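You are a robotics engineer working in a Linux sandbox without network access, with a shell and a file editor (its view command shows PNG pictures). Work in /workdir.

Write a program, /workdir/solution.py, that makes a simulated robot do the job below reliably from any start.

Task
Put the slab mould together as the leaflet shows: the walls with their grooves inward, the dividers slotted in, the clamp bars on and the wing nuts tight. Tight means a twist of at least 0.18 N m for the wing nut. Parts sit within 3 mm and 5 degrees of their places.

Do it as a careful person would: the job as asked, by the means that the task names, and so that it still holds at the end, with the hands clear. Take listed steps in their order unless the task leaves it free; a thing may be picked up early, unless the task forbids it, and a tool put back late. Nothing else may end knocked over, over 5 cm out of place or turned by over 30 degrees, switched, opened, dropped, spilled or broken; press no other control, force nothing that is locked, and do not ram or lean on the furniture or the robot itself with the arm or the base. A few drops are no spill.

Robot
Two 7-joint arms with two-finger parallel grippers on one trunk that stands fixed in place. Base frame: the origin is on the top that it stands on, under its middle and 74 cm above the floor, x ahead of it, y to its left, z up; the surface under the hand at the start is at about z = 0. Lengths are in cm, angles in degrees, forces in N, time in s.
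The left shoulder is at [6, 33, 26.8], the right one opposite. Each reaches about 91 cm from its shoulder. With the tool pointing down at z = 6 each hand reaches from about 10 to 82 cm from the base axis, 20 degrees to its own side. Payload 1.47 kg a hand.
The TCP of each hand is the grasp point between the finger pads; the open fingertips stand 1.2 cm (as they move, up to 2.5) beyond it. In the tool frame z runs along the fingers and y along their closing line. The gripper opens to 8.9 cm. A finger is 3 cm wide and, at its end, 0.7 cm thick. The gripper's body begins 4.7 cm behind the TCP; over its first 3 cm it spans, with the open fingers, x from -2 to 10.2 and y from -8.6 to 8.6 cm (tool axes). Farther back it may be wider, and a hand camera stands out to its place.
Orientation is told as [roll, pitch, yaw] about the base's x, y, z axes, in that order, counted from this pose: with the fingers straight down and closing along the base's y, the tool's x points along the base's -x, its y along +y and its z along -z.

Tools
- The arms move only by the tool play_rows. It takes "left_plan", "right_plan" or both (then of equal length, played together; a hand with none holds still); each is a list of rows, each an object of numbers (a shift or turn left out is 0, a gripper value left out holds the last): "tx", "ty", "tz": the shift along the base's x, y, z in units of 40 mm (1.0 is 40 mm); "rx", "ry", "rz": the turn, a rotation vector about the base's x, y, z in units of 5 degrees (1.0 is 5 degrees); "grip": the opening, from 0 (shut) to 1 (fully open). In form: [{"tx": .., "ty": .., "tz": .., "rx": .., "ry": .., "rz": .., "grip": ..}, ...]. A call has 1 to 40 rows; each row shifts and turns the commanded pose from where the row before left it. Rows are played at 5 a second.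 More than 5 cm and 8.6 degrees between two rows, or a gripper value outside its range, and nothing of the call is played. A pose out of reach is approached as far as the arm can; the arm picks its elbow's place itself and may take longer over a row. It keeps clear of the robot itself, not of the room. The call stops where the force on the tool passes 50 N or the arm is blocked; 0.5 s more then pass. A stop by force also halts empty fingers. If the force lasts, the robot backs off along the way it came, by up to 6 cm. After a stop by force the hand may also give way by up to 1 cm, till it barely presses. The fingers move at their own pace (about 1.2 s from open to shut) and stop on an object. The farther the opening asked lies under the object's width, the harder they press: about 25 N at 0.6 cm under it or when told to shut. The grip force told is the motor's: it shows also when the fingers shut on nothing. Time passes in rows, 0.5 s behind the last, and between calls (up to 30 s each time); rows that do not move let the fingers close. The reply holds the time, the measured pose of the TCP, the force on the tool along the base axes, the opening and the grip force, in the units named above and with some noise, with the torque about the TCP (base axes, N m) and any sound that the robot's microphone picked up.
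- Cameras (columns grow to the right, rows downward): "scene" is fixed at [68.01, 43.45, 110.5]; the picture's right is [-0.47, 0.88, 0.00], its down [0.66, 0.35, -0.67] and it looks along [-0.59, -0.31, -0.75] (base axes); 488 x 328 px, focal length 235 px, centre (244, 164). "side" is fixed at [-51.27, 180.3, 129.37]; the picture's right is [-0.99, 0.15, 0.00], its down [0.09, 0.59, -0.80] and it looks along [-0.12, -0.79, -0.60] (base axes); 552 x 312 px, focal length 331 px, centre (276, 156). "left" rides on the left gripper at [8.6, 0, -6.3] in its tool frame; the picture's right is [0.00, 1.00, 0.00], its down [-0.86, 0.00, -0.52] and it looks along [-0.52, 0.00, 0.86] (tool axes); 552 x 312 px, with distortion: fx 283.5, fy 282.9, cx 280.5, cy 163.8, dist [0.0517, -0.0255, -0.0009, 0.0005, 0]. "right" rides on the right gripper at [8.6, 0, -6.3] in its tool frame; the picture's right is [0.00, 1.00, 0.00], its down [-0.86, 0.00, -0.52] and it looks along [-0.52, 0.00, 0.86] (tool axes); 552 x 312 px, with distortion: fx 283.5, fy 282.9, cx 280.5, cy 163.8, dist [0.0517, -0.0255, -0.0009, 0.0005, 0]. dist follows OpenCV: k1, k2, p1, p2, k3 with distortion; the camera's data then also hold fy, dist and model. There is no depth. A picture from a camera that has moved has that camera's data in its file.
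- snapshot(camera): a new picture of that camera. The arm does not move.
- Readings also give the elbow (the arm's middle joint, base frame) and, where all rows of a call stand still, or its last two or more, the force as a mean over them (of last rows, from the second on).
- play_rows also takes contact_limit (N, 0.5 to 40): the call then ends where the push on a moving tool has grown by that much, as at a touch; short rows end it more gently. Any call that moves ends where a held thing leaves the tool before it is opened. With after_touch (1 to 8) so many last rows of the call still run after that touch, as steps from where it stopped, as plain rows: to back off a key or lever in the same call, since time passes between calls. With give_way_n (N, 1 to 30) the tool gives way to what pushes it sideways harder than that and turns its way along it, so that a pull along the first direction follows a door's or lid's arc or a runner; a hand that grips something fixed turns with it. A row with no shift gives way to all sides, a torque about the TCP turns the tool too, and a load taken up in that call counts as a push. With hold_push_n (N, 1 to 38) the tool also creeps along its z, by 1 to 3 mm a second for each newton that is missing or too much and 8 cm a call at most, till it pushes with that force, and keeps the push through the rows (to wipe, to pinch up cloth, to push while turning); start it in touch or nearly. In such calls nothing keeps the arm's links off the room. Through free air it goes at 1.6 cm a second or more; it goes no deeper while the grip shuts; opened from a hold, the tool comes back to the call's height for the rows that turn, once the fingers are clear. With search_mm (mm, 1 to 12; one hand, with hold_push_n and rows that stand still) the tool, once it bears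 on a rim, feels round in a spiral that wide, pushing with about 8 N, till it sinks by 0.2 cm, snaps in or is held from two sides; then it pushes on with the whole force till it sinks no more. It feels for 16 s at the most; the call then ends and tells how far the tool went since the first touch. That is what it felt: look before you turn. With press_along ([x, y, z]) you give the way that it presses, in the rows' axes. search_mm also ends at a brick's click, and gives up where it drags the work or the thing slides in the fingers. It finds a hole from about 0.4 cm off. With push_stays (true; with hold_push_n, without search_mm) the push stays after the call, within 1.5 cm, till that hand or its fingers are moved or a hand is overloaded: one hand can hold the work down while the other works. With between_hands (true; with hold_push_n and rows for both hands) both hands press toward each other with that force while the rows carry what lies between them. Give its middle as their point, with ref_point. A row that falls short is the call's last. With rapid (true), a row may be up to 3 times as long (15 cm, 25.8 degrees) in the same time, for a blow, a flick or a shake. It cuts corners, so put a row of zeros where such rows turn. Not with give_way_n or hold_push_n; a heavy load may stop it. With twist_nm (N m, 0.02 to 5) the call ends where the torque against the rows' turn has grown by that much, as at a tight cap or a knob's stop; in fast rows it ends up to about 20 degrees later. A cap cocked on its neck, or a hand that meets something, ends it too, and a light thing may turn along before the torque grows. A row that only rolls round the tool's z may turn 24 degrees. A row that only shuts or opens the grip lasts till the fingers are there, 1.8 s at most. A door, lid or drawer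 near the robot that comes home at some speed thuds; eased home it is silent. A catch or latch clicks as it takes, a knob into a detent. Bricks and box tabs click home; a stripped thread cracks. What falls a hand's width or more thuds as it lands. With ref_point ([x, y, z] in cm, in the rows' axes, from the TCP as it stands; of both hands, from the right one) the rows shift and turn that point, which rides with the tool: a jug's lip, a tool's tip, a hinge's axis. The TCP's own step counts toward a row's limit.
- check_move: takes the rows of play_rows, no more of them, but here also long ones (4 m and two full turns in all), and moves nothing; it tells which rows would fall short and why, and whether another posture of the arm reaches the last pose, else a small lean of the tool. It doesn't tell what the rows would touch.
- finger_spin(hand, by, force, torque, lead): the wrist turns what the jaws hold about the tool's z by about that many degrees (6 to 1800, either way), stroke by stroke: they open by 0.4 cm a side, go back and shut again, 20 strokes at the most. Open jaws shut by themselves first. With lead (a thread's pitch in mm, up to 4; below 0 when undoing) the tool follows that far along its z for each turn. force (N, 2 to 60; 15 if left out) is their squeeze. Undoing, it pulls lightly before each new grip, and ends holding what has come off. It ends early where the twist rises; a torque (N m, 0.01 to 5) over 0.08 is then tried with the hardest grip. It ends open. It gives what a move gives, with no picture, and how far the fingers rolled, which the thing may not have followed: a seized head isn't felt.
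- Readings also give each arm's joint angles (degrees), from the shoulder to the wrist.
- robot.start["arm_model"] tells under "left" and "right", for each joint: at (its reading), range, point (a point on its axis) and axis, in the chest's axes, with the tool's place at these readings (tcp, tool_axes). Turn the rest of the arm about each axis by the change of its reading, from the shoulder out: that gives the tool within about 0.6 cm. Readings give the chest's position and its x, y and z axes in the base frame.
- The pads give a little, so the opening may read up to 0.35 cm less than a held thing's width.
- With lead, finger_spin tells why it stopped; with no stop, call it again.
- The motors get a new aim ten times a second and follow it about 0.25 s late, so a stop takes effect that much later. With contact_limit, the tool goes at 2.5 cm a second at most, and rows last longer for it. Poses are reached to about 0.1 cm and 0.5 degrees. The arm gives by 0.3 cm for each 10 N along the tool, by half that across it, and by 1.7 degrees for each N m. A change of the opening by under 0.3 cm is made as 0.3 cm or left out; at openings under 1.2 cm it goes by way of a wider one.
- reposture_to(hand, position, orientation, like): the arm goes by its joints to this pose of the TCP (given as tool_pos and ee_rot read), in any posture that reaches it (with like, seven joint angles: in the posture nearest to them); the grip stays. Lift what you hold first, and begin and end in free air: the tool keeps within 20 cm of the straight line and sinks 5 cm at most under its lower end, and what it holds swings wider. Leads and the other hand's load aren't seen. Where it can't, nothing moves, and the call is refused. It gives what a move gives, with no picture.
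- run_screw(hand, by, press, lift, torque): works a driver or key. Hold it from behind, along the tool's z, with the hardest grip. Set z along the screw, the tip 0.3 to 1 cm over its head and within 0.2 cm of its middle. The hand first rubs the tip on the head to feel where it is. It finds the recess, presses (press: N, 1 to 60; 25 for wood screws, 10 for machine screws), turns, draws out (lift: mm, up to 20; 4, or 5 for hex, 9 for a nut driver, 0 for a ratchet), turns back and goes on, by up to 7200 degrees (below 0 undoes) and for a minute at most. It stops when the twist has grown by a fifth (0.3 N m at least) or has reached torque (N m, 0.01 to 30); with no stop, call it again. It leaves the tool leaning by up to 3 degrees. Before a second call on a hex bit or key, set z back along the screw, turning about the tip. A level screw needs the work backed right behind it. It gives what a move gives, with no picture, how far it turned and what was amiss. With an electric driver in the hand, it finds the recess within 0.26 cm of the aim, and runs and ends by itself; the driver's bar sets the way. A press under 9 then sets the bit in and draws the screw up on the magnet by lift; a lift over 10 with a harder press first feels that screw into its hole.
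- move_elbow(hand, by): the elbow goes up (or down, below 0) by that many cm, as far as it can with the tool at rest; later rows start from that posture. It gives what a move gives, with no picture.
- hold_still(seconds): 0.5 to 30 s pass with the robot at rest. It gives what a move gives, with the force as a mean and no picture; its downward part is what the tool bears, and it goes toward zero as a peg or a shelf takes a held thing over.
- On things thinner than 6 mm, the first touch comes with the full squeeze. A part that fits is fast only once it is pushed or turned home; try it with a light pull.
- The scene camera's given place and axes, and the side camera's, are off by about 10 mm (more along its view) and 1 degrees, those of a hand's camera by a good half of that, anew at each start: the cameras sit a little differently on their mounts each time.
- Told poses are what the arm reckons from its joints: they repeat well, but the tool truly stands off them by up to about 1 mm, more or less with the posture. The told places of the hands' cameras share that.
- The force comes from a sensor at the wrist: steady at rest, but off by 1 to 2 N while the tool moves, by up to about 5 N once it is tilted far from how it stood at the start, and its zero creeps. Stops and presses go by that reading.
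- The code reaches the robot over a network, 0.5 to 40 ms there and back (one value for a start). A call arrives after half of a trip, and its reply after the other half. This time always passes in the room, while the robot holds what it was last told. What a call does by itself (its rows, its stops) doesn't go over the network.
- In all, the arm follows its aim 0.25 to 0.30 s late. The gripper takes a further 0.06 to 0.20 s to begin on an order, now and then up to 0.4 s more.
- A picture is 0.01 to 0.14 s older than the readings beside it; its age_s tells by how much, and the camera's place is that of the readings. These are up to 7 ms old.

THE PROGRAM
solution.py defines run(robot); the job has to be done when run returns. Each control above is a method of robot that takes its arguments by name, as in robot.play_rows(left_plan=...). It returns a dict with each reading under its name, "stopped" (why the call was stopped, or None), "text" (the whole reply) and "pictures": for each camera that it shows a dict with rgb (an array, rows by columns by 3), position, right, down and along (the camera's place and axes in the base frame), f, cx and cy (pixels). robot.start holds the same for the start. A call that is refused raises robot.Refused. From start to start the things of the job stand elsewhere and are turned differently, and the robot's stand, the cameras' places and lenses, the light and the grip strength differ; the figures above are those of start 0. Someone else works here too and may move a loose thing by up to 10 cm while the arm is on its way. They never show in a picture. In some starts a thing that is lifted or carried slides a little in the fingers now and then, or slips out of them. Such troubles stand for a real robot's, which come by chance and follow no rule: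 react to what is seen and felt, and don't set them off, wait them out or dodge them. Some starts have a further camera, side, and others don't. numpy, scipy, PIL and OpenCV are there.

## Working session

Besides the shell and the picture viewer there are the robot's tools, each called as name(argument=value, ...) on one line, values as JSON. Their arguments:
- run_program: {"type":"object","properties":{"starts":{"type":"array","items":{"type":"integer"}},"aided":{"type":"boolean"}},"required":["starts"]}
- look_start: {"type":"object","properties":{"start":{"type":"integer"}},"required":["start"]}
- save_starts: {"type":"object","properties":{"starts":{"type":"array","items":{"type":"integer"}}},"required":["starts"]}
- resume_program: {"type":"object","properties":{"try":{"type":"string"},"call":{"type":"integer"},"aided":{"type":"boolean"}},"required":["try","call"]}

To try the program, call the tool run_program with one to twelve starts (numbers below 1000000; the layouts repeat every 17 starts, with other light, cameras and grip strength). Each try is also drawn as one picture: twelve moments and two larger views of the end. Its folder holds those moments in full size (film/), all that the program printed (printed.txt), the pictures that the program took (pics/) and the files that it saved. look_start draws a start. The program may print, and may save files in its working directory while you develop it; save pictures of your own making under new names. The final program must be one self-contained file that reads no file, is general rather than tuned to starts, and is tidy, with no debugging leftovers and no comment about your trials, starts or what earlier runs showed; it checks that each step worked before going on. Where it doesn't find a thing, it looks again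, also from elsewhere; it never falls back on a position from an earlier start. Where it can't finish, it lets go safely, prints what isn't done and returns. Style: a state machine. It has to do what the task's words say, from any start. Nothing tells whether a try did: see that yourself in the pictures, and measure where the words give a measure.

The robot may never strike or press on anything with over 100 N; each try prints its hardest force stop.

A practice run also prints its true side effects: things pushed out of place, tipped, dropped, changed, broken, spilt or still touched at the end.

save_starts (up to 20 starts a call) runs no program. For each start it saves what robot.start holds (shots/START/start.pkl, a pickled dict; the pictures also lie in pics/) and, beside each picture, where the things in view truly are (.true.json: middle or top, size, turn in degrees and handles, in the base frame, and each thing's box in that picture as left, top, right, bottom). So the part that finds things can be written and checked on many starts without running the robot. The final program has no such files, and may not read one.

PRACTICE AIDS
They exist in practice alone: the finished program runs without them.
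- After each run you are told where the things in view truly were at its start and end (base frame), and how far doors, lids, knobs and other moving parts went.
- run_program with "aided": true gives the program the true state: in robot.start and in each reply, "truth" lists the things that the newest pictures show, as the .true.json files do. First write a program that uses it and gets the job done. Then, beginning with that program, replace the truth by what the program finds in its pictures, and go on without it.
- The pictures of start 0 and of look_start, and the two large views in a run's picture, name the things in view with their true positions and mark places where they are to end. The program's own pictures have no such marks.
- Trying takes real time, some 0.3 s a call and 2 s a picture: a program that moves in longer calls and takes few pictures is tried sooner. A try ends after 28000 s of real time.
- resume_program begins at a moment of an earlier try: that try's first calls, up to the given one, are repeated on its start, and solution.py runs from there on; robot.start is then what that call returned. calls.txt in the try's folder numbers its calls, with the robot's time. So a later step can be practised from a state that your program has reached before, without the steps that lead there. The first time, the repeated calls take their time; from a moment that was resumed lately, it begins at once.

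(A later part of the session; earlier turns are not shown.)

```bash
cd /workdir && cat src/d_parts.py src/e_camera.py
```

```text
# ---------------------------------------------------------------- the parts

PLATE_TOP = 2.0
FLOOR_TOP = 2.6
RIM = 7.0
STUD_TOP = 9.4
THREAD_TOP = 8.8
THREAD_PITCH = 0.1
STUDS = [(x, y) for x in (9.0, -9.0) for y in (11.0, -11.0)]
RAIL_AT, RAIL_WIDTH = 9.845, 0.76
HOLDER_TOP = 0.8
GROOVE_DEPTH = 0.4
CELL = 2.87

# Mixes of red, green and blue in which a top face is brighter than what lies beside it.
WHITE_TINT = np.array([0.0, 0.3, 1.0])
WOOD_TINT = np.array([1.0, 0.0, -0.6])
BLUE_TINT = np.array([-1.2, 1.0, 0.7])
RED_TINT = np.array([1.0, -1.0, 0.0])


def sides_of(corners):
    return zip(corners, corners[1:] + corners[:1])


def rectangle(x0, x1, y0, y1):
    return [(x0, y0), (x1, y0), (x1, y1), (x0, y1)]


class Outline:
    """Points along the edges of faces that are level in a frame.

    Each face is (corners anticlockwise, z, depth of its flank, tint, radius of its edges).
    The gaps are points at which a groove or a slot breaks the faces.
    """

    def __init__(self, faces, frame=Pose(), gaps=()):
        samples = []
        for corners, z, *looks in faces:
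            for start, end in sides_of(corners):
                start, end = frame(np.r_[start, z]), frame(np.r_[end, z])
                length, along = np.linalg.norm(end - start), unit(end - start)
                count = max(1, round(length / (0.06 if length < 1.5 else 0.15 if length < 3 else 0.25)))
                for at in (np.arange(count) + 0.5) * length / count:
                    samples.append((start + at * along, along, min(at, length - at), *looks))
        self.points, self.along, self.inset, self.depth, self.tint, self.radius = map(np.array, zip(*samples))
        self.normal = frame.R[:, 2]
        self.gaps = frame(np.reshape(gaps, (-1, 3)))
        self.outward = np.cross(self.along, self.normal)

    def seen_from(self, eye):
        """Where the rounded edges show to an eye."""
        rays = eye - self.points
        angle = np.minimum(np.arctan2(rays @ self.normal, -(rays * self.outward).sum(1)), 1.15)[:, None]
        return self.points - self.radius[:, None] * ((1 - np.sin(angle)) * self.outward
                                                     + (1 - np.cos(angle)) * self.normal)


def prism(loops, thickness, tint, frame, gaps=(), radius=0.07):
    """Outlines of the four long sides of a flat shape, whose loops lie in a frame's middle plane."""
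    half, outlines = max(y for _, y in loops[0]), []
    for _ in range(2):
        outlines.append(Outline([(loop, thickness / 2, thickness, tint, radius) for loop in loops], frame,
                                [(x, y, thickness / 2) for x, y in gaps]))
        runs = [rectangle(end[0], start[0], -thickness / 2, thickness / 2)
                for start, end in sides_of(loops[0]) if start[1] == end[1] == half]
        outlines.append(Outline([(run, half, 2 * half, tint, radius) for run in runs], frame @ Pose(R=spin(-90 * X)),
                                [(x, share * thickness, half) for x, y in gaps if y > 0 for share in (-0.2, 0.2)]))
        loops = [[(x, -y) for x, y in loop[::-1]] for loop in loops]
        gaps = [(x, -y) for x, y in gaps]
        frame = frame @ Pose(R=spin(180 * X))
    return outlines


def notched(length, width, thickness, notches, depth, tint, frame):
    """Outlines of a block with notches, given as (place, width), in its +y side."""
    top = width / 2
    corners = [(-length / 2, top), (-length / 2, -top), (length / 2, -top), (length / 2, top)]
    for place, gap in sorted(notches, reverse=True):
        high, low = place + gap / 2, place - gap / 2
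        corners += [(high, top), (high, top - depth), (low, top - depth), (low, top)]
    gaps = [(place, top - share * depth) for place, _ in notches for share in (0.4, 0.6)]
    return prism([corners], thickness, tint, frame, gaps)


class Kind:
    """The shape of a part: x along its length, z up, the origin in the middle of its foot."""

    def __init__(self, name, size, outlines, half_turns=(), boxes=None, grooves=()):
        self.name, self.outlines, self.grooves = name, outlines, grooves
        self.size = np.array(size, float)
        self.length, self.width, self.height = size
        self.middle = self.height / 2 * Z
        self.boxes = boxes or Boxes(self.middle, np.eye(3), self.size / 2)
        self.symmetries = [Pose()] + [Pose().turned(180 * axis, self.middle) for axis in half_turns]


def wall(name, length, grooves):
    """A wall whose grooves face its +y."""
    outlines = notched(length, 1.2, 5.0, grooves, GROOVE_DEPTH, WOOD_TINT, Pose(2.5 * Z))
    return Kind(name, (length, 1.2, 5.0), outlines, [Y],
                grooves=[(place, 0.6 - GROOVE_DEPTH, 0) for place, _ in grooves])


def divider(name, length, slots, slots_face):
    frame = Pose(2.2 * Z, spin(90 * slots_face * X))
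    outlines = notched(length, 4.4, 0.4, [(place, 0.52) for place in slots], 2.2, BLUE_TINT, frame)
    return Kind(name, (length, 0.4, 4.4), outlines, [Z])


def clamp_bar():
    holes = [[(x + 0.39 * math.cos(a), -0.39 * math.sin(a)) for a in np.arange(12) * math.pi / 6] for x in (-11, 11)]
    shape = rectangle(-12.2, 12.2, -1.1, 1.1)
    return Kind("clamp bar", (24.4, 2.2, 1.2), prism([shape] + holes, 1.2, RED_TINT, Pose(0.6 * Z)), [X, Y, Z])


def wing_nut():
    boxes = Boxes.spanning((-0.8, 0.8, -0.75, 0.75, 0, 1.1), (-1.77, 1.77, -0.18, 0.18, 0.5, 2.1))
    return Kind("wing nut", (3.54, 0.37, 2.1), [], [Z], boxes)


def nut_pieces():
    """Corners of a wing nut's hub and of its two wings."""
    wing = [(0.75, 0.3), (1.2, 0.3), (1.72, 0.62), (1.76, 1.85), (1.5, 2.1), (1.0, 2.1), (0.85, 1.9), (0.6, 1.1)]
    hub = [radius * direction(angle) + z * Z for radius, z in ((0.87, 0), (0.6, 1.1)) for angle in range(0, 360, 45)]
    return np.array([hub] + [[(side * x, y, z) for x, z in wing for y in (0.16, -0.16)] for side in (1, -1)])


def mould_base():
    ledges = [(-7.475, 7.475, y - RAIL_WIDTH / 2, y + RAIL_WIDTH / 2) for y in (-RAIL_AT, RAIL_AT)]
    ledges += [(x - 0.44, x + 0.44, y - 0.98, y + 0.98) for x in (-11.315, 11.315) for y in (-8.8, 8.8)]
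    levels = [((-12.165, 12.165, -12.36, 12.36), 0.0, PLATE_TOP, WOOD_TINT, 0.15),
              ((-8.345, 8.345, -8.145, 8.145), PLATE_TOP, FLOOR_TOP, WHITE_TINT, 0.07)]
    levels += [(ledge, PLATE_TOP, PLATE_TOP + 0.8, WOOD_TINT, 0.07) for ledge in ledges]
    spans = [span + (low, high) for span, low, high, _, _ in levels]
    spans += [(x - 0.3, x + 0.3, y - 0.3, y + 0.3, PLATE_TOP, STUD_TOP) for x, y in STUDS]
    faces = [(rectangle(*span), high, high - low, tint, radius) for span, low, high, tint, radius in levels]
    return Kind("base", (24.4, 24.8, PLATE_TOP), [Outline(faces)], [Z], Boxes.spanning(*spans))


BASE = mould_base()
LONG_WALL = wall("long wall", 21.6, [(-9.0, 1.32), (-CELL, 0.52), (CELL, 0.52), (9.0, 1.32)])
SHORT_WALL = wall("short wall", 17.08, [(0.0, 0.52)])
TWO_SLOT = divider("two-slot divider", 17.48, [-CELL, CELL], 1)
ONE_SLOT = divider("one-slot divider", 17.08, [0.0], -1)
BAR = clamp_bar()
NUT = wing_nut()
NUT_PIECES = nut_pieces()
WING_ENDS = [[(x, y, z) for y in (0.16, -0.16) for z in np.linspace(0.62, 1.85, 5)] for x in (1.74, -1.74)]


class Thing:
    """A part, where it is, and the views in which it was found there."""

    def __init__(self, kind, pose):
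        self.kind, self.pose = kind, pose
        self.views = []

    def relabel(self, axes=np.diag(Z)):
        """Of the poses that look the same, takes the one nearest to given axes, or else the most upright one."""
        poses = [self.pose @ symmetry for symmetry in self.kind.symmetries]
        self.pose = max(poses, key=lambda pose: round((pose.R * axes).sum(), 3))

    @property
    def stance(self):
        """The level frame in the part's middle."""
        return flat(*self.middle, self.pose.yaw)

    @property
    def boxes(self):
        return self.kind.boxes.placed(self.pose)

    @property
    def middle(self):
        return self.pose(self.kind.middle)

    def outline(self, eye=None):
        """The outline of the side that faces up, and toward an eye if there is one."""
        facing = Z if eye is None else Z + unit(eye - self.middle)
        return max(self.kind.outlines, key=lambda outline: facing @ self.pose.R @ outline.normal)


# ---------------------------------------------------------------- pictures

class Eye:
    """What has been learnt about a hand's camera: how it sits on its mount, and its colour cast."""

    def __init__(self):
        self.error = np.zeros(6)
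        self.balance = np.ones(3, np.float32)

    @property
    def correction(self):
        return Pose(self.error[:3], spin(self.error[3:]))


class View:
    """One picture of a hand's camera, with the robot's parts that stood in its way."""

    def __init__(self, picture, eye, robot_boxes):
        self.rgb = np.asarray(picture["rgb"], np.uint8)
        self.eye, self.robot_boxes = eye, robot_boxes
        axes = np.c_[picture["right"], picture["down"], picture["along"]]
        self.told = Pose(picture["position"], Rotation.from_matrix(axes).as_matrix())
        self.focal = np.array([picture["f"], picture.get("fy", picture["f"])], float)
        self.centre = np.array([picture["cx"], picture["cy"]], float) - 0.5
        self.lens = np.array(picture.get("dist", np.zeros(5)), float)
        self.size = np.array(self.rgb.shape[1::-1])

    @property
    def pose(self):
        return self.told @ self.eye.correction

    def colours(self, blur=0.7):
        return cv2.GaussianBlur(self.rgb * self.eye.balance, (0, 0), blur)

    def project(self, points):
        """Pixels of points; those behind the camera or far off its axis land outside the picture."""
        local = self.pose.local(points)
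        x, y = np.moveaxis(local[..., :2] / np.maximum(local[..., 2:], 1e-3), -1, 0)
        k1, k2, p1, p2, k3 = self.lens
        r2 = np.minimum(x * x + y * y, 2.0)
        gain = 1 + r2 * (k1 + r2 * (k2 + r2 * k3))
        bent = np.stack([x * gain + 2 * p1 * x * y + p2 * (r2 + 2 * x * x),
                         y * gain + 2 * p2 * x * y + p1 * (r2 + 2 * y * y)], -1)
        return np.where((r2 < 2.0)[..., None], bent * self.focal + self.centre, -1000.0)

    def within(self, pixels, border=2.0):
        return ((pixels > border) & (pixels < self.size - 1 - border)).all(-1)

    def free_mask(self, others=Boxes()):
        """1 where neither the robot nor one of the other boxes is in the picture."""
        mask = np.pad(np.ones(self.size[::-1] - 4, np.float32), 2)
        for corners in self.pose.local((self.robot_boxes + others).corners()):
            front, back = corners[corners[:, 2] > 0.5], corners[corners[:, 2] <= 0.5]
            if len(front):
                cuts = [a + (b - a) * (a[2] - 0.5) / (a[2] - b[2]) for a in front for b in back]
                points = np.vstack([front] + cuts)
                pixels = points[:, :2] / points[:, 2:] * self.focal * 1.015 + self.centre
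                cv2.fillConvexPoly(mask, cv2.convexHull(pixels.round().astype(np.int32)), 0.0)
        return mask


def sample(image, pixels, how=cv2.INTER_LINEAR):
    """Values of an image at pixels given as a table (rows, columns, 2)."""
    return cv2.remap(image, pixels.astype(np.float32), None, how)


# ---------------------------------------------------------------- fitting edges

GLARE = 0.17  # pixels by which a bright face seems larger than it is


class Match:
    """The edges in a view that lie nearest to a thing's outline.

    A narrow flank blurs with its edge, so such edges are left out, or count for little in a choosy match.
    Toward a wide flank, a face shows by being brighter.
    """

    def __init__(self, view, colours, thing, blockers, reach, choosy=False):
        camera = view.pose
        outline = thing.outline(camera.p)
        edges = outline.seen_from(thing.pose.local(camera.p))
        points = thing.pose(edges)
        at = view.project(points)
        along = view.project(thing.pose(edges + 0.05 * outline.along)) - at
        scale = np.linalg.norm(along, axis=1) / 0.05 + 1e-9
        along /= 0.05 * scale[:, None]
        normal = along[:, ::-1] * [-1, 1]
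        outward = view.project(thing.pose(edges + 0.05 * outline.outward)) - at
        normal *= np.sign((normal * outward).sum(1))[:, None]
        foot = view.project(thing.pose(edges - outline.depth[:, None] * outline.normal))
        flank = ((foot - at) * normal).sum(1)
        usable = view.within(at, reach + 3) & ((flank < 0.3) | (flank > 4) | (scale > 15))
        usable &= (outline.inset * scale > 2) | (outline.inset > 0.08) & (scale > 12) & (outline.inset * scale > 1.2)
        keep = np.flatnonzero(usable)
        blockers = blockers + view.robot_boxes + thing.boxes.grown(-0.03)
        keep = keep[~blockers.hide(thing.pose(outline.points[keep]), camera.p)]
        self.index, self.points = keep, points[keep]
        self.crosswise = np.abs(outline.along[keep, 0]) < 0.7
        self.worth = np.where(choosy & (flank[keep] > 0.3) & (flank[keep] < 6), 0.03, 1.0)
        tint = outline.tint[keep] + 0.3 * (flank[keep, None] > 4)
        self.offset, self.strength = self._search(colours, at[keep], normal[keep], along[keep], tint, reach)
        local, normal = camera.local(self.points), normal[keep]
        pull = np.c_[normal, -(normal * local[:, :2]).sum(1) / local[:, 2]] * view.focal[0] / local[:, 2:]
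        self.pull = pull @ camera.R.T

    @staticmethod
    def _search(colours, at, normal, along, tint, reach):
        """Offset in pixels and strength of the best step across each point."""
        if not len(at):
            return np.zeros(0), np.zeros(0)
        offsets = np.arange(-round(2 * reach) - 2, round(2 * reach) + 3) / 2
        line = at[:, None] + offsets[:, None] * normal[:, None]
        profile = sum(sample(colours, line + side * along[:, None], cv2.INTER_CUBIC) for side in (-1, 0, 1)) / 3
        step = profile[:, :-2] - profile[:, 2:]
        size = np.linalg.norm(step, axis=2) * ((step * tint[:, None]).sum(2) > 0)
        before, peak, after = size[:, :-2], size[:, 1:-1], size[:, 2:]
        offsets = offsets[2:-2]
        merit = peak * ((peak >= before) & (peak > after) & (before > 0) & (after > 0))
        best = np.arange(len(at)), np.argmax(merit * np.exp(-(offsets / reach) ** 2), 1)
        bend = np.minimum(before[best] - 2 * peak[best] + after[best], -1e-6)
        between = np.clip(0.25 * (before[best] - after[best]) / bend, -0.5, 0.5)
        return offsets[best[1]] + between - GLARE, merit[best]

    @property
    def hits(self):
        return (np.abs(self.offset) < 0.8) & (self.strength > 3)

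    def rates(self, centre, axes):
        """How the outline's pixels move with a shift (cm) and a turn (degrees) in these axes."""
        return np.c_[self.pull @ axes, np.radians(np.cross(self.points - centre, self.pull)) @ axes]


class Group:
    """Things that a fit moves as one, and how far they may be off: 3 shifts and 3 turns in given axes."""

    def __init__(self, things, doubt, frame=None):
        self.things, self.doubt = list(things), np.maximum(np.array(doubt, float), 1e-4)
        self.frame = frame or self.things[0].pose
        self.total = np.zeros(6)
        self.seen, self.hits = np.zeros((2, 2))
        self.spread = self.doubt

    def move(self, step):
        motion = self.frame @ Pose(step[:3], spin(step[3:])) @ self.frame.inv()
        for thing in self.things:
            thing.pose = motion @ thing.pose
        self.total += step

    @property
    def quality(self):
        """Share of the outline in sight that was found in its place."""
        return self.hits.sum() / max(self.seen.sum(), 20)

    @property
    def ends_quality(self):
        """The same for the edges that run across, which alone tell the place lengthwise."""
        return (self.hits[1] + 1) / (self.seen[1] + 2)

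    @property
    def found(self):
        return self.quality > 0.5 and self.ends_quality > 0.3


RESTING = (1.0, 1.0, 0.0, 0.0, 0.0, 4.0)
MOUNT_DOUBT = np.array([0.6, 0.6, 1.2, 0.7, 0.7, 0.7])
COARSE, FINE = (7, 5, 3, 2, 1.5), (3, 2, 1.5)


def fit(views, groups, scenery=(), eyes=(), reaches=COARSE, choosy=False):
    """Moves the groups, and corrects the eyes, till the outlines lie on the edges in the views."""
    pictures = [view.colours() for view in views]
    moving = [thing for group in groups for thing in group.things]
    everything = moving + [thing for thing in scenery if thing not in moving]
    doubt = np.concatenate([group.doubt for group in groups] + [MOUNT_DOUBT] * len(eyes))
    for reach in reaches:
        tables, offsets, weights = [], [], []
        for place, group in enumerate(groups):
            group.seen, group.hits = np.zeros((2, 2))
            for thing in (thing for thing in group.things if thing.kind.outlines):
                blockers = joined(other.boxes for other in everything if other is not thing).grown(0.15)
                for view, colours in zip(views, pictures):
                    match = Match(view, colours, thing, blockers, reach, choosy)
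                    table = np.zeros((len(match.points), len(doubt)))
                    table[:, 6 * place:6 * place + 6] = match.rates(group.frame.p, group.frame.R)
                    if view.eye in eyes:
                        first = 6 * (len(groups) + eyes.index(view.eye))
                        table[:, first:first + 6] = -match.rates(view.pose.p, view.pose.R)
                    tables.append(table)
                    offsets.append(match.offset)
                    weights.append(match.worth * np.clip((match.strength - 2) / 8, 0, 1) / 0.5 ** 2)
                    group.seen += np.bincount(match.crosswise, match.worth, 2)
                    group.hits += np.bincount(match.crosswise, match.worth * match.hits, 2)
        table, offset, weight = np.vstack(tables), np.concatenate(offsets), np.concatenate(weights)
        total = np.concatenate([group.total for group in groups] + [eye.error for eye in eyes])
        step = np.zeros(len(doubt))
        for scale in np.geomspace(reach, reach / 5, 5):
            trust = weight / (1 + ((offset - table @ step) / scale) ** 2)
            normal = table.T @ (table * trust[:, None]) + np.diag(doubt ** -2)
            step = np.linalg.solve(normal, table.T @ (trust * offset) - total / doubt ** 2)
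        spread = np.sqrt(np.diag(np.linalg.inv(normal))).reshape(-1, 6)
        for group, own, own_spread in zip(groups, step.reshape(-1, 6), spread):
            group.move(own)
            group.spread = own_spread
        for eye, own in zip(eyes, step.reshape(-1, 6)[len(groups):]):
            eye.error = eye.error + own
```

```bash
cd /workdir && cat src/f_find.py src/f_nuts.py src/f_strays.py
```

```text
# ---------------------------------------------------------------- finding things

def warmth(colours):
    return (colours[..., 0] - colours[..., 2]) / (colours[..., 0] + colours[..., 2] + 10)


def not_brown(colours):
    return -np.clip(warmth(colours), 0, 0.4)


def paleness(colours):
    high, low = colours.max(-1), colours.min(-1)
    return np.clip(low / (high + 5), 0.55, 0.85) + 0.1 * np.log(low + 20)


def tinted(tint):
    return lambda colours: np.log(np.maximum(colours @ tint.astype(np.float32), 0) + 25)


class TopView:
    """A feature of the pictures, gathered on a level plane."""

    def __init__(self, views, feature, frame, halves, step, hiding=Boxes()):
        self.frame, self.step = frame, step
        self.counts = np.round(np.array(halves) / step).astype(int)
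        xs, ys = (np.arange(-count, count + 1) * step for count in self.counts)
        points = frame(np.stack(np.meshgrid(xs, ys, [0.0]), -1)[:, :, 0])
        total, self.weight = np.zeros((2, len(ys), len(xs)), np.float32)
        for view in views:
            pixels = view.project(points)
            rays = view.pose.p - points
            trust = sample(view.free_mask(hiding), pixels) * (30 * rays[..., 2] / (rays * rays).sum(-1)) ** 2
            total += trust * sample(feature(view.colours()), pixels)
            self.weight += trust
        known = self.weight > 0.01
        self.values = total / np.maximum(self.weight, 1e-6)
        self.values[~known] = np.median(self.values[known]) if known.any() else 0

    def place(self, column, line):
        return self.frame(np.r_[(np.array([column, line]) - self.counts) * self.step, 0])

    def search(self, pairs, angles, count, apart=2.0):
        """Best places for a pattern of patches (x, y, length, width): in each pair the first outshines the second."""
        side = int(np.hypot(*self.counts)) + 1
        border = int(max(max(abs(x), abs(y)) for pair in pairs for x, y, _, _ in pair) / self.step) + 1
        inner, found = 2 * side + 1, []
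        for angle in angles:
            turn = spin(angle * Z)[:2, :2]
            warp = np.c_[turn, self.counts - turn @ np.full(2, side + border)]
            turned = cv2.warpAffine(self.values, warp, (inner + 2 * border,) * 2, borderMode=cv2.BORDER_REPLICATE,
                                    flags=cv2.INTER_LINEAR | cv2.WARP_INVERSE_MAP)
            means = {size: cv2.blur(turned, tuple(2 * int(extent / self.step / 2) + 1 for extent in size))
                     for size in {patch[2:] for pair in pairs for patch in pair}}

            def mean(patch):
                left, top = (border + round(at / self.step) for at in patch[:2])
                return means[patch[2:]][top:top + inner, left:left + inner]

            steps = [mean(bright) - mean(dark) for bright, dark in pairs]
            score = 0.75 * functools.reduce(cv2.min, steps) + 0.25 / len(steps) * sum(steps)
            for _ in range(count):
                _, best, _, at = cv2.minMaxLoc(score)
                cv2.circle(score, at, round(apart / self.step), -9.0, -1)
                centre = self.place(*warp @ np.r_[np.add(at, border), 1])
                found.append((best, Pose(centre, self.frame.R @ spin(angle * Z))))
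        best_apart = []
        for score, pose in sorted(found, key=lambda each: -each[0]):
            if all(np.linalg.norm(pose.p - other.p) > apart for _, other in best_apart):
                best_apart.append((score, pose))
                if len(best_apart) == count:
                    break
        return best_apart


def strip_pattern(length, width):
    """A strip that outshines its sides, third by third, and what lies beyond its ends."""
    third, core, flank = length / 3, 0.7 * width, 0.5
    pairs = [((x * third, 0, third, core), (x * third, side * (width / 2 + 0.45), third, flank))
             for x in (-1, 0, 1) for side in (-1, 1)]
    return pairs + [((end * (length / 2 - 0.7), 0, 0.8, core), (end * (length / 2 + 0.7), 0, 0.8, core))
                    for end in (-1, 1)]


def find_base(views):
    """The base, roughly and up to a quarter turn: a pale square within a brown frame."""
    pairs = [((7 * x, 7 * y) + size, (10.3 * x, 10.3 * y) + size)
             for x, y, size in ((1, 0, (2, 13)), (-1, 0, (2, 13)), (0, 1, (13, 2)), (0, -1, (13, 2)))]
    plan = TopView(views, not_brown, flat(30, 0, FLOOR_TOP), (70, 100), 0.4)
    score, pose = plan.search(pairs, np.arange(0, 90, 3), 1)[0]
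    return pose.at_height(0) if score > 0.12 else None


def find_leaflet(views, base):
    """The middle of the leaflet's foot, with y pointing away from the reader; it stands just behind the base."""
    pairs = [((x, 1.2, 13, 1.2), (x, -0.9, 13, 0.8)) for x in (-13.5, 0, 13.5)]
    pairs += [((end * 19, 1.5, 2.4, 2), (end * 23.5, 0.5, 2.4, 2)) for end in (-1, 1)]
    plan = TopView(views, paleness, base, (40, 40), 0.4)
    return next((pose for score, pose in plan.search(pairs, np.arange(0, 360, 1.5), 12, apart=5.0)
                 if score > 0.05 and np.all(np.abs(pose.local(base.p)[:2] + (0, 20)) < (22, 10))), None)


def leaflet_boxes(foot, left=-22.5, right=22.5):
    """A leaning leaflet with its stand."""
    sheet = Boxes.spanning((left, right, 0, 8, 0, 30)).placed(Pose(R=spin(-26.8 * X)))
    return (sheet + Boxes.spanning((left, right, 12, 20, 0, 27))).placed(foot)


def wall_boxes(foot):
    """The room's wall behind the leaflet, and its window sill."""
    return Boxes.spanning((-200, 200, 17.5, 40, 0, 150), (-200, 200, 8.5, 20, 29, 37)).placed(foot)


def white_balance(views, base, eye):
    """Learns a camera's colour cast from the mould's white floor."""
    grid = np.linspace(-6, 6, 9)
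    points = base(np.stack(np.meshgrid(grid, grid, [FLOOR_TOP]), -1).reshape(-1, 3))
    seen = [np.zeros((0, 3))]
    for view in views:
        if view.eye is eye:
            pixels = view.project(points)[None]
            seen.append(sample(view.rgb, pixels)[sample(view.free_mask(), pixels) > 0.99])
    seen = np.vstack(seen)
    seen = seen[(seen.max(1) < 250) & (seen.min(1) > 60)]
    if len(seen) > 20:
        eye.balance = np.median(seen.mean(1, keepdims=True) / seen, 0).astype(np.float32)


def notch_evidence(views, thing, scenery):
    """How clearly the grooves or slots show that a part would have on its upper side."""
    gaps = thing.outline().gaps
    if not len(gaps):
        return 0.13
    feature = tinted(thing.outline().tint[0])
    blockers = joined(other.boxes for other in scenery if other is not thing)
    points = thing.pose(np.r_[gaps, gaps + 1.2 * X, gaps - 1.2 * X])
    total = weight = 0.0
    for view in views:
        pixels = view.project(points)
        usable = view.within(pixels) & ~(blockers + view.robot_boxes).hide(points, view.pose.p)
        usable = usable.reshape(3, -1).all(0)
        if usable.any():
            values = sample(feature(view.colours(0.3)), pixels[None]).reshape(3, -1)
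            trust = np.linalg.norm(thing.pose.p - view.pose.p) ** -4
            total += trust * (values[1:].mean(0) - values[0])[usable].sum()
            weight += trust * usable.sum()
    return total / weight if weight else 0.0


def right_way_round(views, thing, kinds, axes, scenery):
    """Of the parts that have a thing's shape, half turned or not, the one whose notches show best."""
    poses = [thing.pose] + [thing.pose @ Pose().turned(180 * axis, thing.kind.middle) for axis in axes]
    options = [Thing(kind, pose) for kind in kinds for pose in poses]
    log('    notches', [round(notch_evidence(views, option, scenery), 2) for option in options])
    return max(options, key=lambda option: notch_evidence(views, option, scenery))


LOOSE = (1.0, 1.0, 0.3, 0.3, 1.0, 4.0)


def find_standing(views, kinds, frame, halves, scenery, count):
    """Parts of like shape that stand upright on a level frame."""
    kind, found = kinds[0], []
    plan = TopView(views, tinted(kind.outlines[0].tint[0]), frame.raised(kind.height), halves, 0.15)
    for score, pose in plan.search(strip_pattern(kind.length, kind.width), np.arange(0, 180, 1.5), count):
        thing = Thing(kind, pose.raised(-kind.height))
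        group = Group([thing], LOOSE)
        fit(views, [group], scenery, reaches=FINE)
        log('  standing', kind.name, '%.2f %.2f' % (score, group.quality), thing.pose.p, round(thing.pose.yaw, 1))
        apart = joined(other.boxes for other in scenery).distance(thing.boxes) > -0.1
        if score > 0.15 and group.found and apart:
            found.append(right_way_round(views, thing, kinds, [Z], scenery))
    return found


class Holder:
    """The holder of a row of parts: a plate with pegs, which begins by the rim's width before the first part."""

    def __init__(self, parts, bench, width, rim):
        first = min(parts, key=lambda part: abs(bench.local(part.pose.p)[0]))
        frame = flat(*first.pose.p, heading(first.pose.R[:, 0] * np.sign(first.pose.R[:, 0] @ bench.R[:, 1])))
        away = -np.sign(frame.local(bench.p)[1])
        near, far = -rim * away, (width - rim) * away
        self.boxes = Boxes.spanning((-17, 11, near, far, -HOLDER_TOP, -0.1)).placed(frame)
        for part in parts:
            half = part.kind.width / 2 + 0.65
            self.boxes += Boxes.spanning(*[(x - 0.75, x + 0.75, -half, half, 0, 1.1) for x in (-5.5, 5.5)]).placed(part.pose)
        self.free_spots = list(frame([(x, y, 0) for x in (-11.5, 0) for y in np.linspace(near, far, 5)[1:-1]]))
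        self.beyond = Boxes.spanning((-22, 16, far + 3.5 * away, far + 60 * away, -HOLDER_TOP, 5.4)).placed(frame)


# ---------------------------------------------------------------- finding wing nuts

def goldness(colours):
    red, green, blue = np.moveaxis(colours, -1, 0)
    return np.clip(((np.minimum(red, green) - blue) / (np.maximum(red, green) + 8) - 0.2) / 0.2, 0, 1)


def nearest_views(views, point, blockers, count):
    """The nearest views that show a point."""
    showing = [view for view in views if view.within(view.project(point), 10)
               and not (blockers + view.robot_boxes).hide(point[None], view.pose.p)[0]]
    return sorted(showing, key=lambda view: np.linalg.norm(point - view.pose.p))[:count]


class NutSight:
    """The brass-coloured patches around a point in some views, to be compared with a wing nut's silhouette."""

    SIDE, PITCH = 40, 0.17

    def __init__(self, views, point, blockers):
        self.views = nearest_views(views, point, blockers, 6)
        grid = np.stack(np.meshgrid(*[np.arange(self.SIDE) - (self.SIDE - 1) / 2] * 2), -1)
        self.frames, gold, trust = [], [], []
        for view in self.views:
            distance = view.pose.local(point)[2]
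            centre, scale = view.project(point), self.PITCH * view.focal[0] / distance
            pixels = centre + scale * grid
            self.frames.append((centre, scale))
            gold.append(sample(goldness(view.colours(0.4)), pixels))
            glare = cv2.dilate((view.rgb[..., :2].min(2) > 235) * np.float32(1), np.ones((3, 3)))
            clear = (0.3 * view.free_mask() + 0.7 * view.free_mask(blockers)) * (1 - glare)
            trust.append(sample(clear, pixels) * min(1, 25 / distance))
        self.gold, self.trust = np.array(gold), np.array(trust)

    def silhouettes(self, pose):
        images = np.zeros((len(self.views), 3 * self.SIDE, 3 * self.SIDE), np.float32)
        corners = pose(NUT_PIECES)
        for image, view, (centre, scale) in zip(images, self.views, self.frames):
            for piece in ((view.project(corners) - centre) / scale + self.SIDE / 2) * 3 - 0.5:
                cv2.fillConvexPoly(image, cv2.convexHull((16 * piece).round().astype(np.int32)), 1.0, shift=4)
        return np.array([cv2.resize(image, None, fx=1 / 3, fy=1 / 3, interpolation=cv2.INTER_AREA) for image in images])

    def weighed(self, images, blur):
        return np.ravel([cv2.GaussianBlur(image, (0, 0), blur) for image in images * self.trust])

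    def misfit(self, pose, blur):
        return self.weighed(self.silhouettes(pose) - self.gold, blur)

    def quality(self, pose):
        """Overlap of the silhouettes and the brass colour in and around them."""
        shapes = self.silhouettes(pose)
        near = np.array([cv2.dilate(shape, np.ones((9, 9))) for shape in shapes]) * self.trust
        return float((np.minimum(shapes, self.gold) * near).sum() / max((np.maximum(shapes, self.gold) * near).sum(), 1))

    def without_rims(self, rates, pose, blur):
        """Takes out of the rates what a soft picture could mimic: it makes the brass look thinner."""
        rims = np.array([shape - cv2.erode(shape, None) for shape in self.silhouettes(pose)])
        for alone in np.eye(len(rims), dtype=np.float32):
            rim = self.weighed(rims * alone[:, None, None], blur)
            rates = rates - np.outer(rim, rim @ rates) / (rim @ rim + 1e-3)
        return rates

    def adjust(self, start, doubt, frame=None, blurs=(3, 2, 1.2, 0.8, 0.8, 0.8)):
        """The nut's pose that fits best near a start; the doubt holds 3 shifts and 3 turns in a frame."""
        probes, total = np.array([0.08] * 3 + [4.0] * 3), np.zeros(6)
        frame = frame or flat(*start(NUT.middle), start.yaw)

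        def posed(step):
            return frame @ Pose(step[:3], spin(step[3:])) @ frame.inv() @ start

        for blur in blurs:
            misfit = self.misfit(posed(total), blur)
            rates = np.array([self.misfit(posed(total + probe), blur) - misfit for probe in np.diag(probes)]).T / probes
            if blur < 1:
                rates = self.without_rims(rates, posed(total), blur)
            stiffness = np.maximum(doubt, 1e-3) ** -2 / blur
            total -= np.linalg.solve(rates.T @ rates + np.diag(stiffness), rates.T @ misfit + stiffness * total)
        return posed(total)

    def locate(self, point, height_doubt=1.0):
        """The nut near a point, however it lies, and how well it fits."""
        def resting(middle, yaw, tilt):
            return Pose(middle, spin(yaw * Z) @ spin(tilt * X)).backed(NUT.height / 2)

        point = self.adjust(resting(point, 0, 115), (1, 1, height_doubt, 0, 0, 0), blurs=(5, 4, 4))(NUT.middle)
        starts = [resting(point, yaw, tilt) for tilt in (115, 0) for yaw in range(0, 360, 20)]
        starts = sorted(starts, key=lambda pose: np.linalg.norm(self.misfit(pose, 1.5)))[:5]
        pose = max((self.adjust(start, (1, 1, height_doubt, 12, 12, 30)) for start in starts), key=self.quality)
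        return self.quality(pose), Thing(NUT, pose)


def find_nuts(views, frame, halves, heights, scenery):
    """Wing nuts that are not yet among the scenery, the plainest first."""
    blockers = joined(thing.boxes for thing in scenery)
    peaks, found = [], []
    for height in heights:
        plan = TopView(views, goldness, frame.at_height(height), halves, 0.25, blockers.above(height))
        blobs = cv2.GaussianBlur(plan.values, (0, 0), 3) - cv2.GaussianBlur(plan.values, (0, 0), 10)
        for _ in range(10):
            _, best, _, at = cv2.minMaxLoc(blobs)
            cv2.circle(blobs, at, 9, 0.0, -1)
            peaks.append((best, plan.place(*at)))

    def is_new(point):
        return all(np.linalg.norm(nut.middle - point) > 2.2 for nut in found + list(scenery) if nut.kind is NUT)

    for strength, point in sorted(peaks, key=lambda each: -each[0])[:12]:
        if strength > 0.12 and is_new(point):
            sight = NutSight(views, point, blockers)
            if len(sight.views) >= 2:
                quality, nut = sight.locate(point)
                log('   nut? %.2f q %.2f' % (strength, quality), point, nut.middle, len(sight.views))
                resting = blockers.distance(nut.boxes) > -0.5 and (blockers + BENCH).distance(nut.boxes) < 1.5
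                if quality > 0.55 and resting and is_new(nut.middle):
                    nut.views = sight.views
                    found.append(nut)
    return found


# ---------------------------------------------------------------- finding parts that have fallen or been moved

def anneal(score, start, spread, rounds=12, count=300):
    """The best pose near a start by a narrowing random search; the spread holds 3 shifts and 3 turns."""
    chance = np.random.default_rng(0)
    mean, root = np.zeros(6), np.diag(np.array(spread, float))
    for _ in range(rounds):
        steps = mean + chance.standard_normal((count, 6)) @ root.T
        steps[0] = mean
        turns = Rotation.from_rotvec(steps[:, 3:], degrees=True).as_matrix()
        scores = score(start(steps[:, :3]), start.R @ turns)
        elite = steps[np.argsort(-scores)[:count // 10]]
        root = np.linalg.cholesky(0.7 * np.cov(elite.T) + 0.3 * root @ root.T + 1e-8 * np.eye(6))
        mean = elite.mean(0)
    return scores.max(), start @ Pose(mean[:3], spin(mean[3:]))


def face_scorer(views, kind, width, depth, blur):
    """Scores poses of a part's middle by how much its upper face, so wide, outshines what lies around it."""
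    feature, inset = tinted(kind.outlines[0].tint[0]), min(2 * blur, width / 2)
    images = [cv2.GaussianBlur(feature(view.colours()), (0, 0), 6 * blur) for view in views]
    masks = [view.free_mask() for view in views]
    edge = [(x, side * width / 2, 0, side) for x in np.linspace(-0.45, 0.45, 9) * kind.length for side in (1, -1)]
    edge += [(side * kind.length / 2, y * width, side, 0) for y in (-0.25, 0, 0.25) for side in (1, -1)]
    edge, outward = (np.c_[half, np.zeros(len(edge))] for half in np.hsplit(np.array(edge), 2))
    probes = np.r_[edge - inset * outward, edge + 2 * blur * outward] + depth / 2 * Z

    def score(centres, axes):
        points = centres[:, None] + probes @ axes.transpose(0, 2, 1)
        total = weight = 0.0
        for view, image, mask in zip(views, images, masks):
            pixels = view.project(points)
            inside, outside = np.hsplit(sample(image, pixels), 2)
            free = np.minimum(*np.hsplit(sample(mask, pixels), 2))
            total, weight = total + free * np.tanh((inside - outside) / 0.3), weight + free
        return (total / (weight + 1)).mean(1)
    return score


ANYHOW = (1.0, 1.0, 1.0, 15.0, 6.0, 4.0)


def fit_anyhow(views, kind, pose, scenery):
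    """The fit of a part that may lie in any way, from a pose near it."""
    thing = Thing(kind, pose)
    fit(views, [Group([thing], ANYHOW, pose.backed(-kind.height / 2))], scenery)
    thing = right_way_round(views, thing, [kind], [X, Y, Z], scenery)
    group = Group([thing], ANYHOW, thing.pose.backed(-kind.height / 2))
    fit(views, [group], scenery, reaches=FINE)
    return group


def find_stray(views, kind, point, radius, scenery, fixtures, targets):
    """A list of one part that is not yet among the scenery, however it lies near a point or sits in a target; or none."""
    blockers = joined(thing.boxes for thing in scenery) + BENCH
    feature, trials = tinted(kind.outlines[0].tint[0]), []
    plans = [TopView(views, feature, flat(*point[:2], height), (radius + 12,) * 2, 0.2) for height in np.arange(1, 13, 1.6)]
    seats = [target.backed(-kind.height / 2) for target in targets]
    for quarter, width, depth in ((0, kind.width, kind.height), (90, kind.height, kind.width)):
        seeds = [seed for plan in plans
                 for seed in plan.search(strip_pattern(kind.length, 0.85 * width), np.arange(0, 180, 3), 4)]
        seeds = [pose.backed(depth / 2) for _, pose in sorted(seeds, key=lambda seed: -seed[0])]
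        seeds = [pose for pose in seeds if all(np.linalg.norm((pose.p - thing.middle)[:2]) > 1 for thing in scenery[1:])]
        rough, fine = (face_scorer(views, kind, width, depth, blur) for blur in (0.4, 0.2))
        seeds = [anneal(rough, seed, (1.0, 0.6, 1.0, 20 if width > 2 else 3, 7, 3), 7, 200)[1] for seed in seeds[:10]]
        for seed in seeds + ([] if quarter else seats):
            score, pose = anneal(fine, seed, (0.3, 0.2, 0.3, 8 if width > 2 else 3, 2, 1), 6, 150)
            trials.append((score, (pose @ Pose(R=spin(quarter * X))).backed(kind.height / 2)))
    fits = [(score, fit_anyhow(views, kind, pose, scenery)) for score, pose in sorted(trials, key=lambda trial: -trial[0])[:6]]
    score, best = max(fits, key=lambda each: each[1].quality)
    if 0.45 < best.quality < 0.9:  # only some edges agree, so the part may lie rolled about one of them
        pose, edges = best.things[0].pose, best.things[0].boxes.corners()[0, :4]
        fits += [(score, fit_anyhow(views, kind, pose.turned(roll * pose.R[:, 0], edge), scenery))
                 for edge in edges for roll in (14, -14)]
    found = []
    for score, group in fits:
        thing = group.things[0]
        seated = any(np.all(np.abs(seat.local(thing.middle)) < (1.0, 0.6, 5.0)) for seat in seats)
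        overlap = 1.1 if min(group.quality, group.ends_quality) > 0.7 else 0.35  # it may have pushed its neighbour
        resting = blockers.distance(thing.boxes) > -overlap and (blockers + fixtures).distance(thing.boxes) < 1.3
        log('   stray %.2f q %.2f %.2f gap %.2f' % (score, group.quality, group.ends_quality, blockers.distance(thing.boxes)), seated, resting, thing.middle, thing.pose.R[2], group.spread)
        placed = seated or resting and group.spread[:3].max() < 0.4
        if group.found and placed and notch_evidence(views, thing, scenery) > 0.07:
            thing.views = views
            found.append((score + group.quality, thing))
    return [thing for _, thing in sorted(found, key=lambda each: -each[0])[:1]]


# ---------------------------------------------------------------- following a part whose pose is nearly known

def refit(thing, views, doubt, frame, scenery=()):
    """Moves a part to where the views show it, by the doubt in a frame; tells whether they do.

    The end of a long part has several edges, so other places along its length are tried too; they must fit clearly better.
    """
    others = [other for other in scenery if other is not thing]
    if thing.kind is NUT:
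        sight = NutSight(views, thing.middle, joined(other.boxes for other in others))
        if not sight.views:
            return False
        pose = sight.adjust(thing.pose, doubt, frame)
        found = sight.quality(pose) > 0.5
        log('   refit nut q %.2f' % sight.quality(pose), len(sight.views), thing.pose.gap(pose))
    else:
        count, trials = min(4, int(10 * doubt[0])), []
        for shift in 0.2 * np.arange(-count, count + 1):
            group = Group([Thing(thing.kind, thing.pose @ Pose(shift * X))], doubt, frame)
            fit(views, [group], others, reaches=COARSE[bool(shift):])
            trials.append((group.quality + group.ends_quality - 0.25 * bool(shift), group))
        group = max(trials, key=lambda trial: trial[0])[1]
        pose, found = group.things[0].pose, group.found
        log('   refit q %.2f %.2f' % (group.quality, group.ends_quality), group.seen, thing.pose.local(pose.p), group.total, group.spread)
    if found:
        thing.pose = pose
    return found


def relocate(thing, view, scenery):
    """Takes a close view of a resting part into account; tells whether the part may still be there."""
    if thing.kind is NUT:
        blockers = joined(other.boxes for other in scenery if other is not thing)
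        if not nearest_views([view], thing.middle, blockers, 1):
            return True
        sight = NutSight([view] + thing.views, thing.middle, blockers)
        if len(sight.views) > 1:
            before, thing.pose = thing.pose, sight.locate(thing.middle, 0.3)[1].pose
            thing.relabel(before.R)
    return refit(thing, [view], (1, 1, 0.03, 0, 0, 3), thing.stance, scenery)
```

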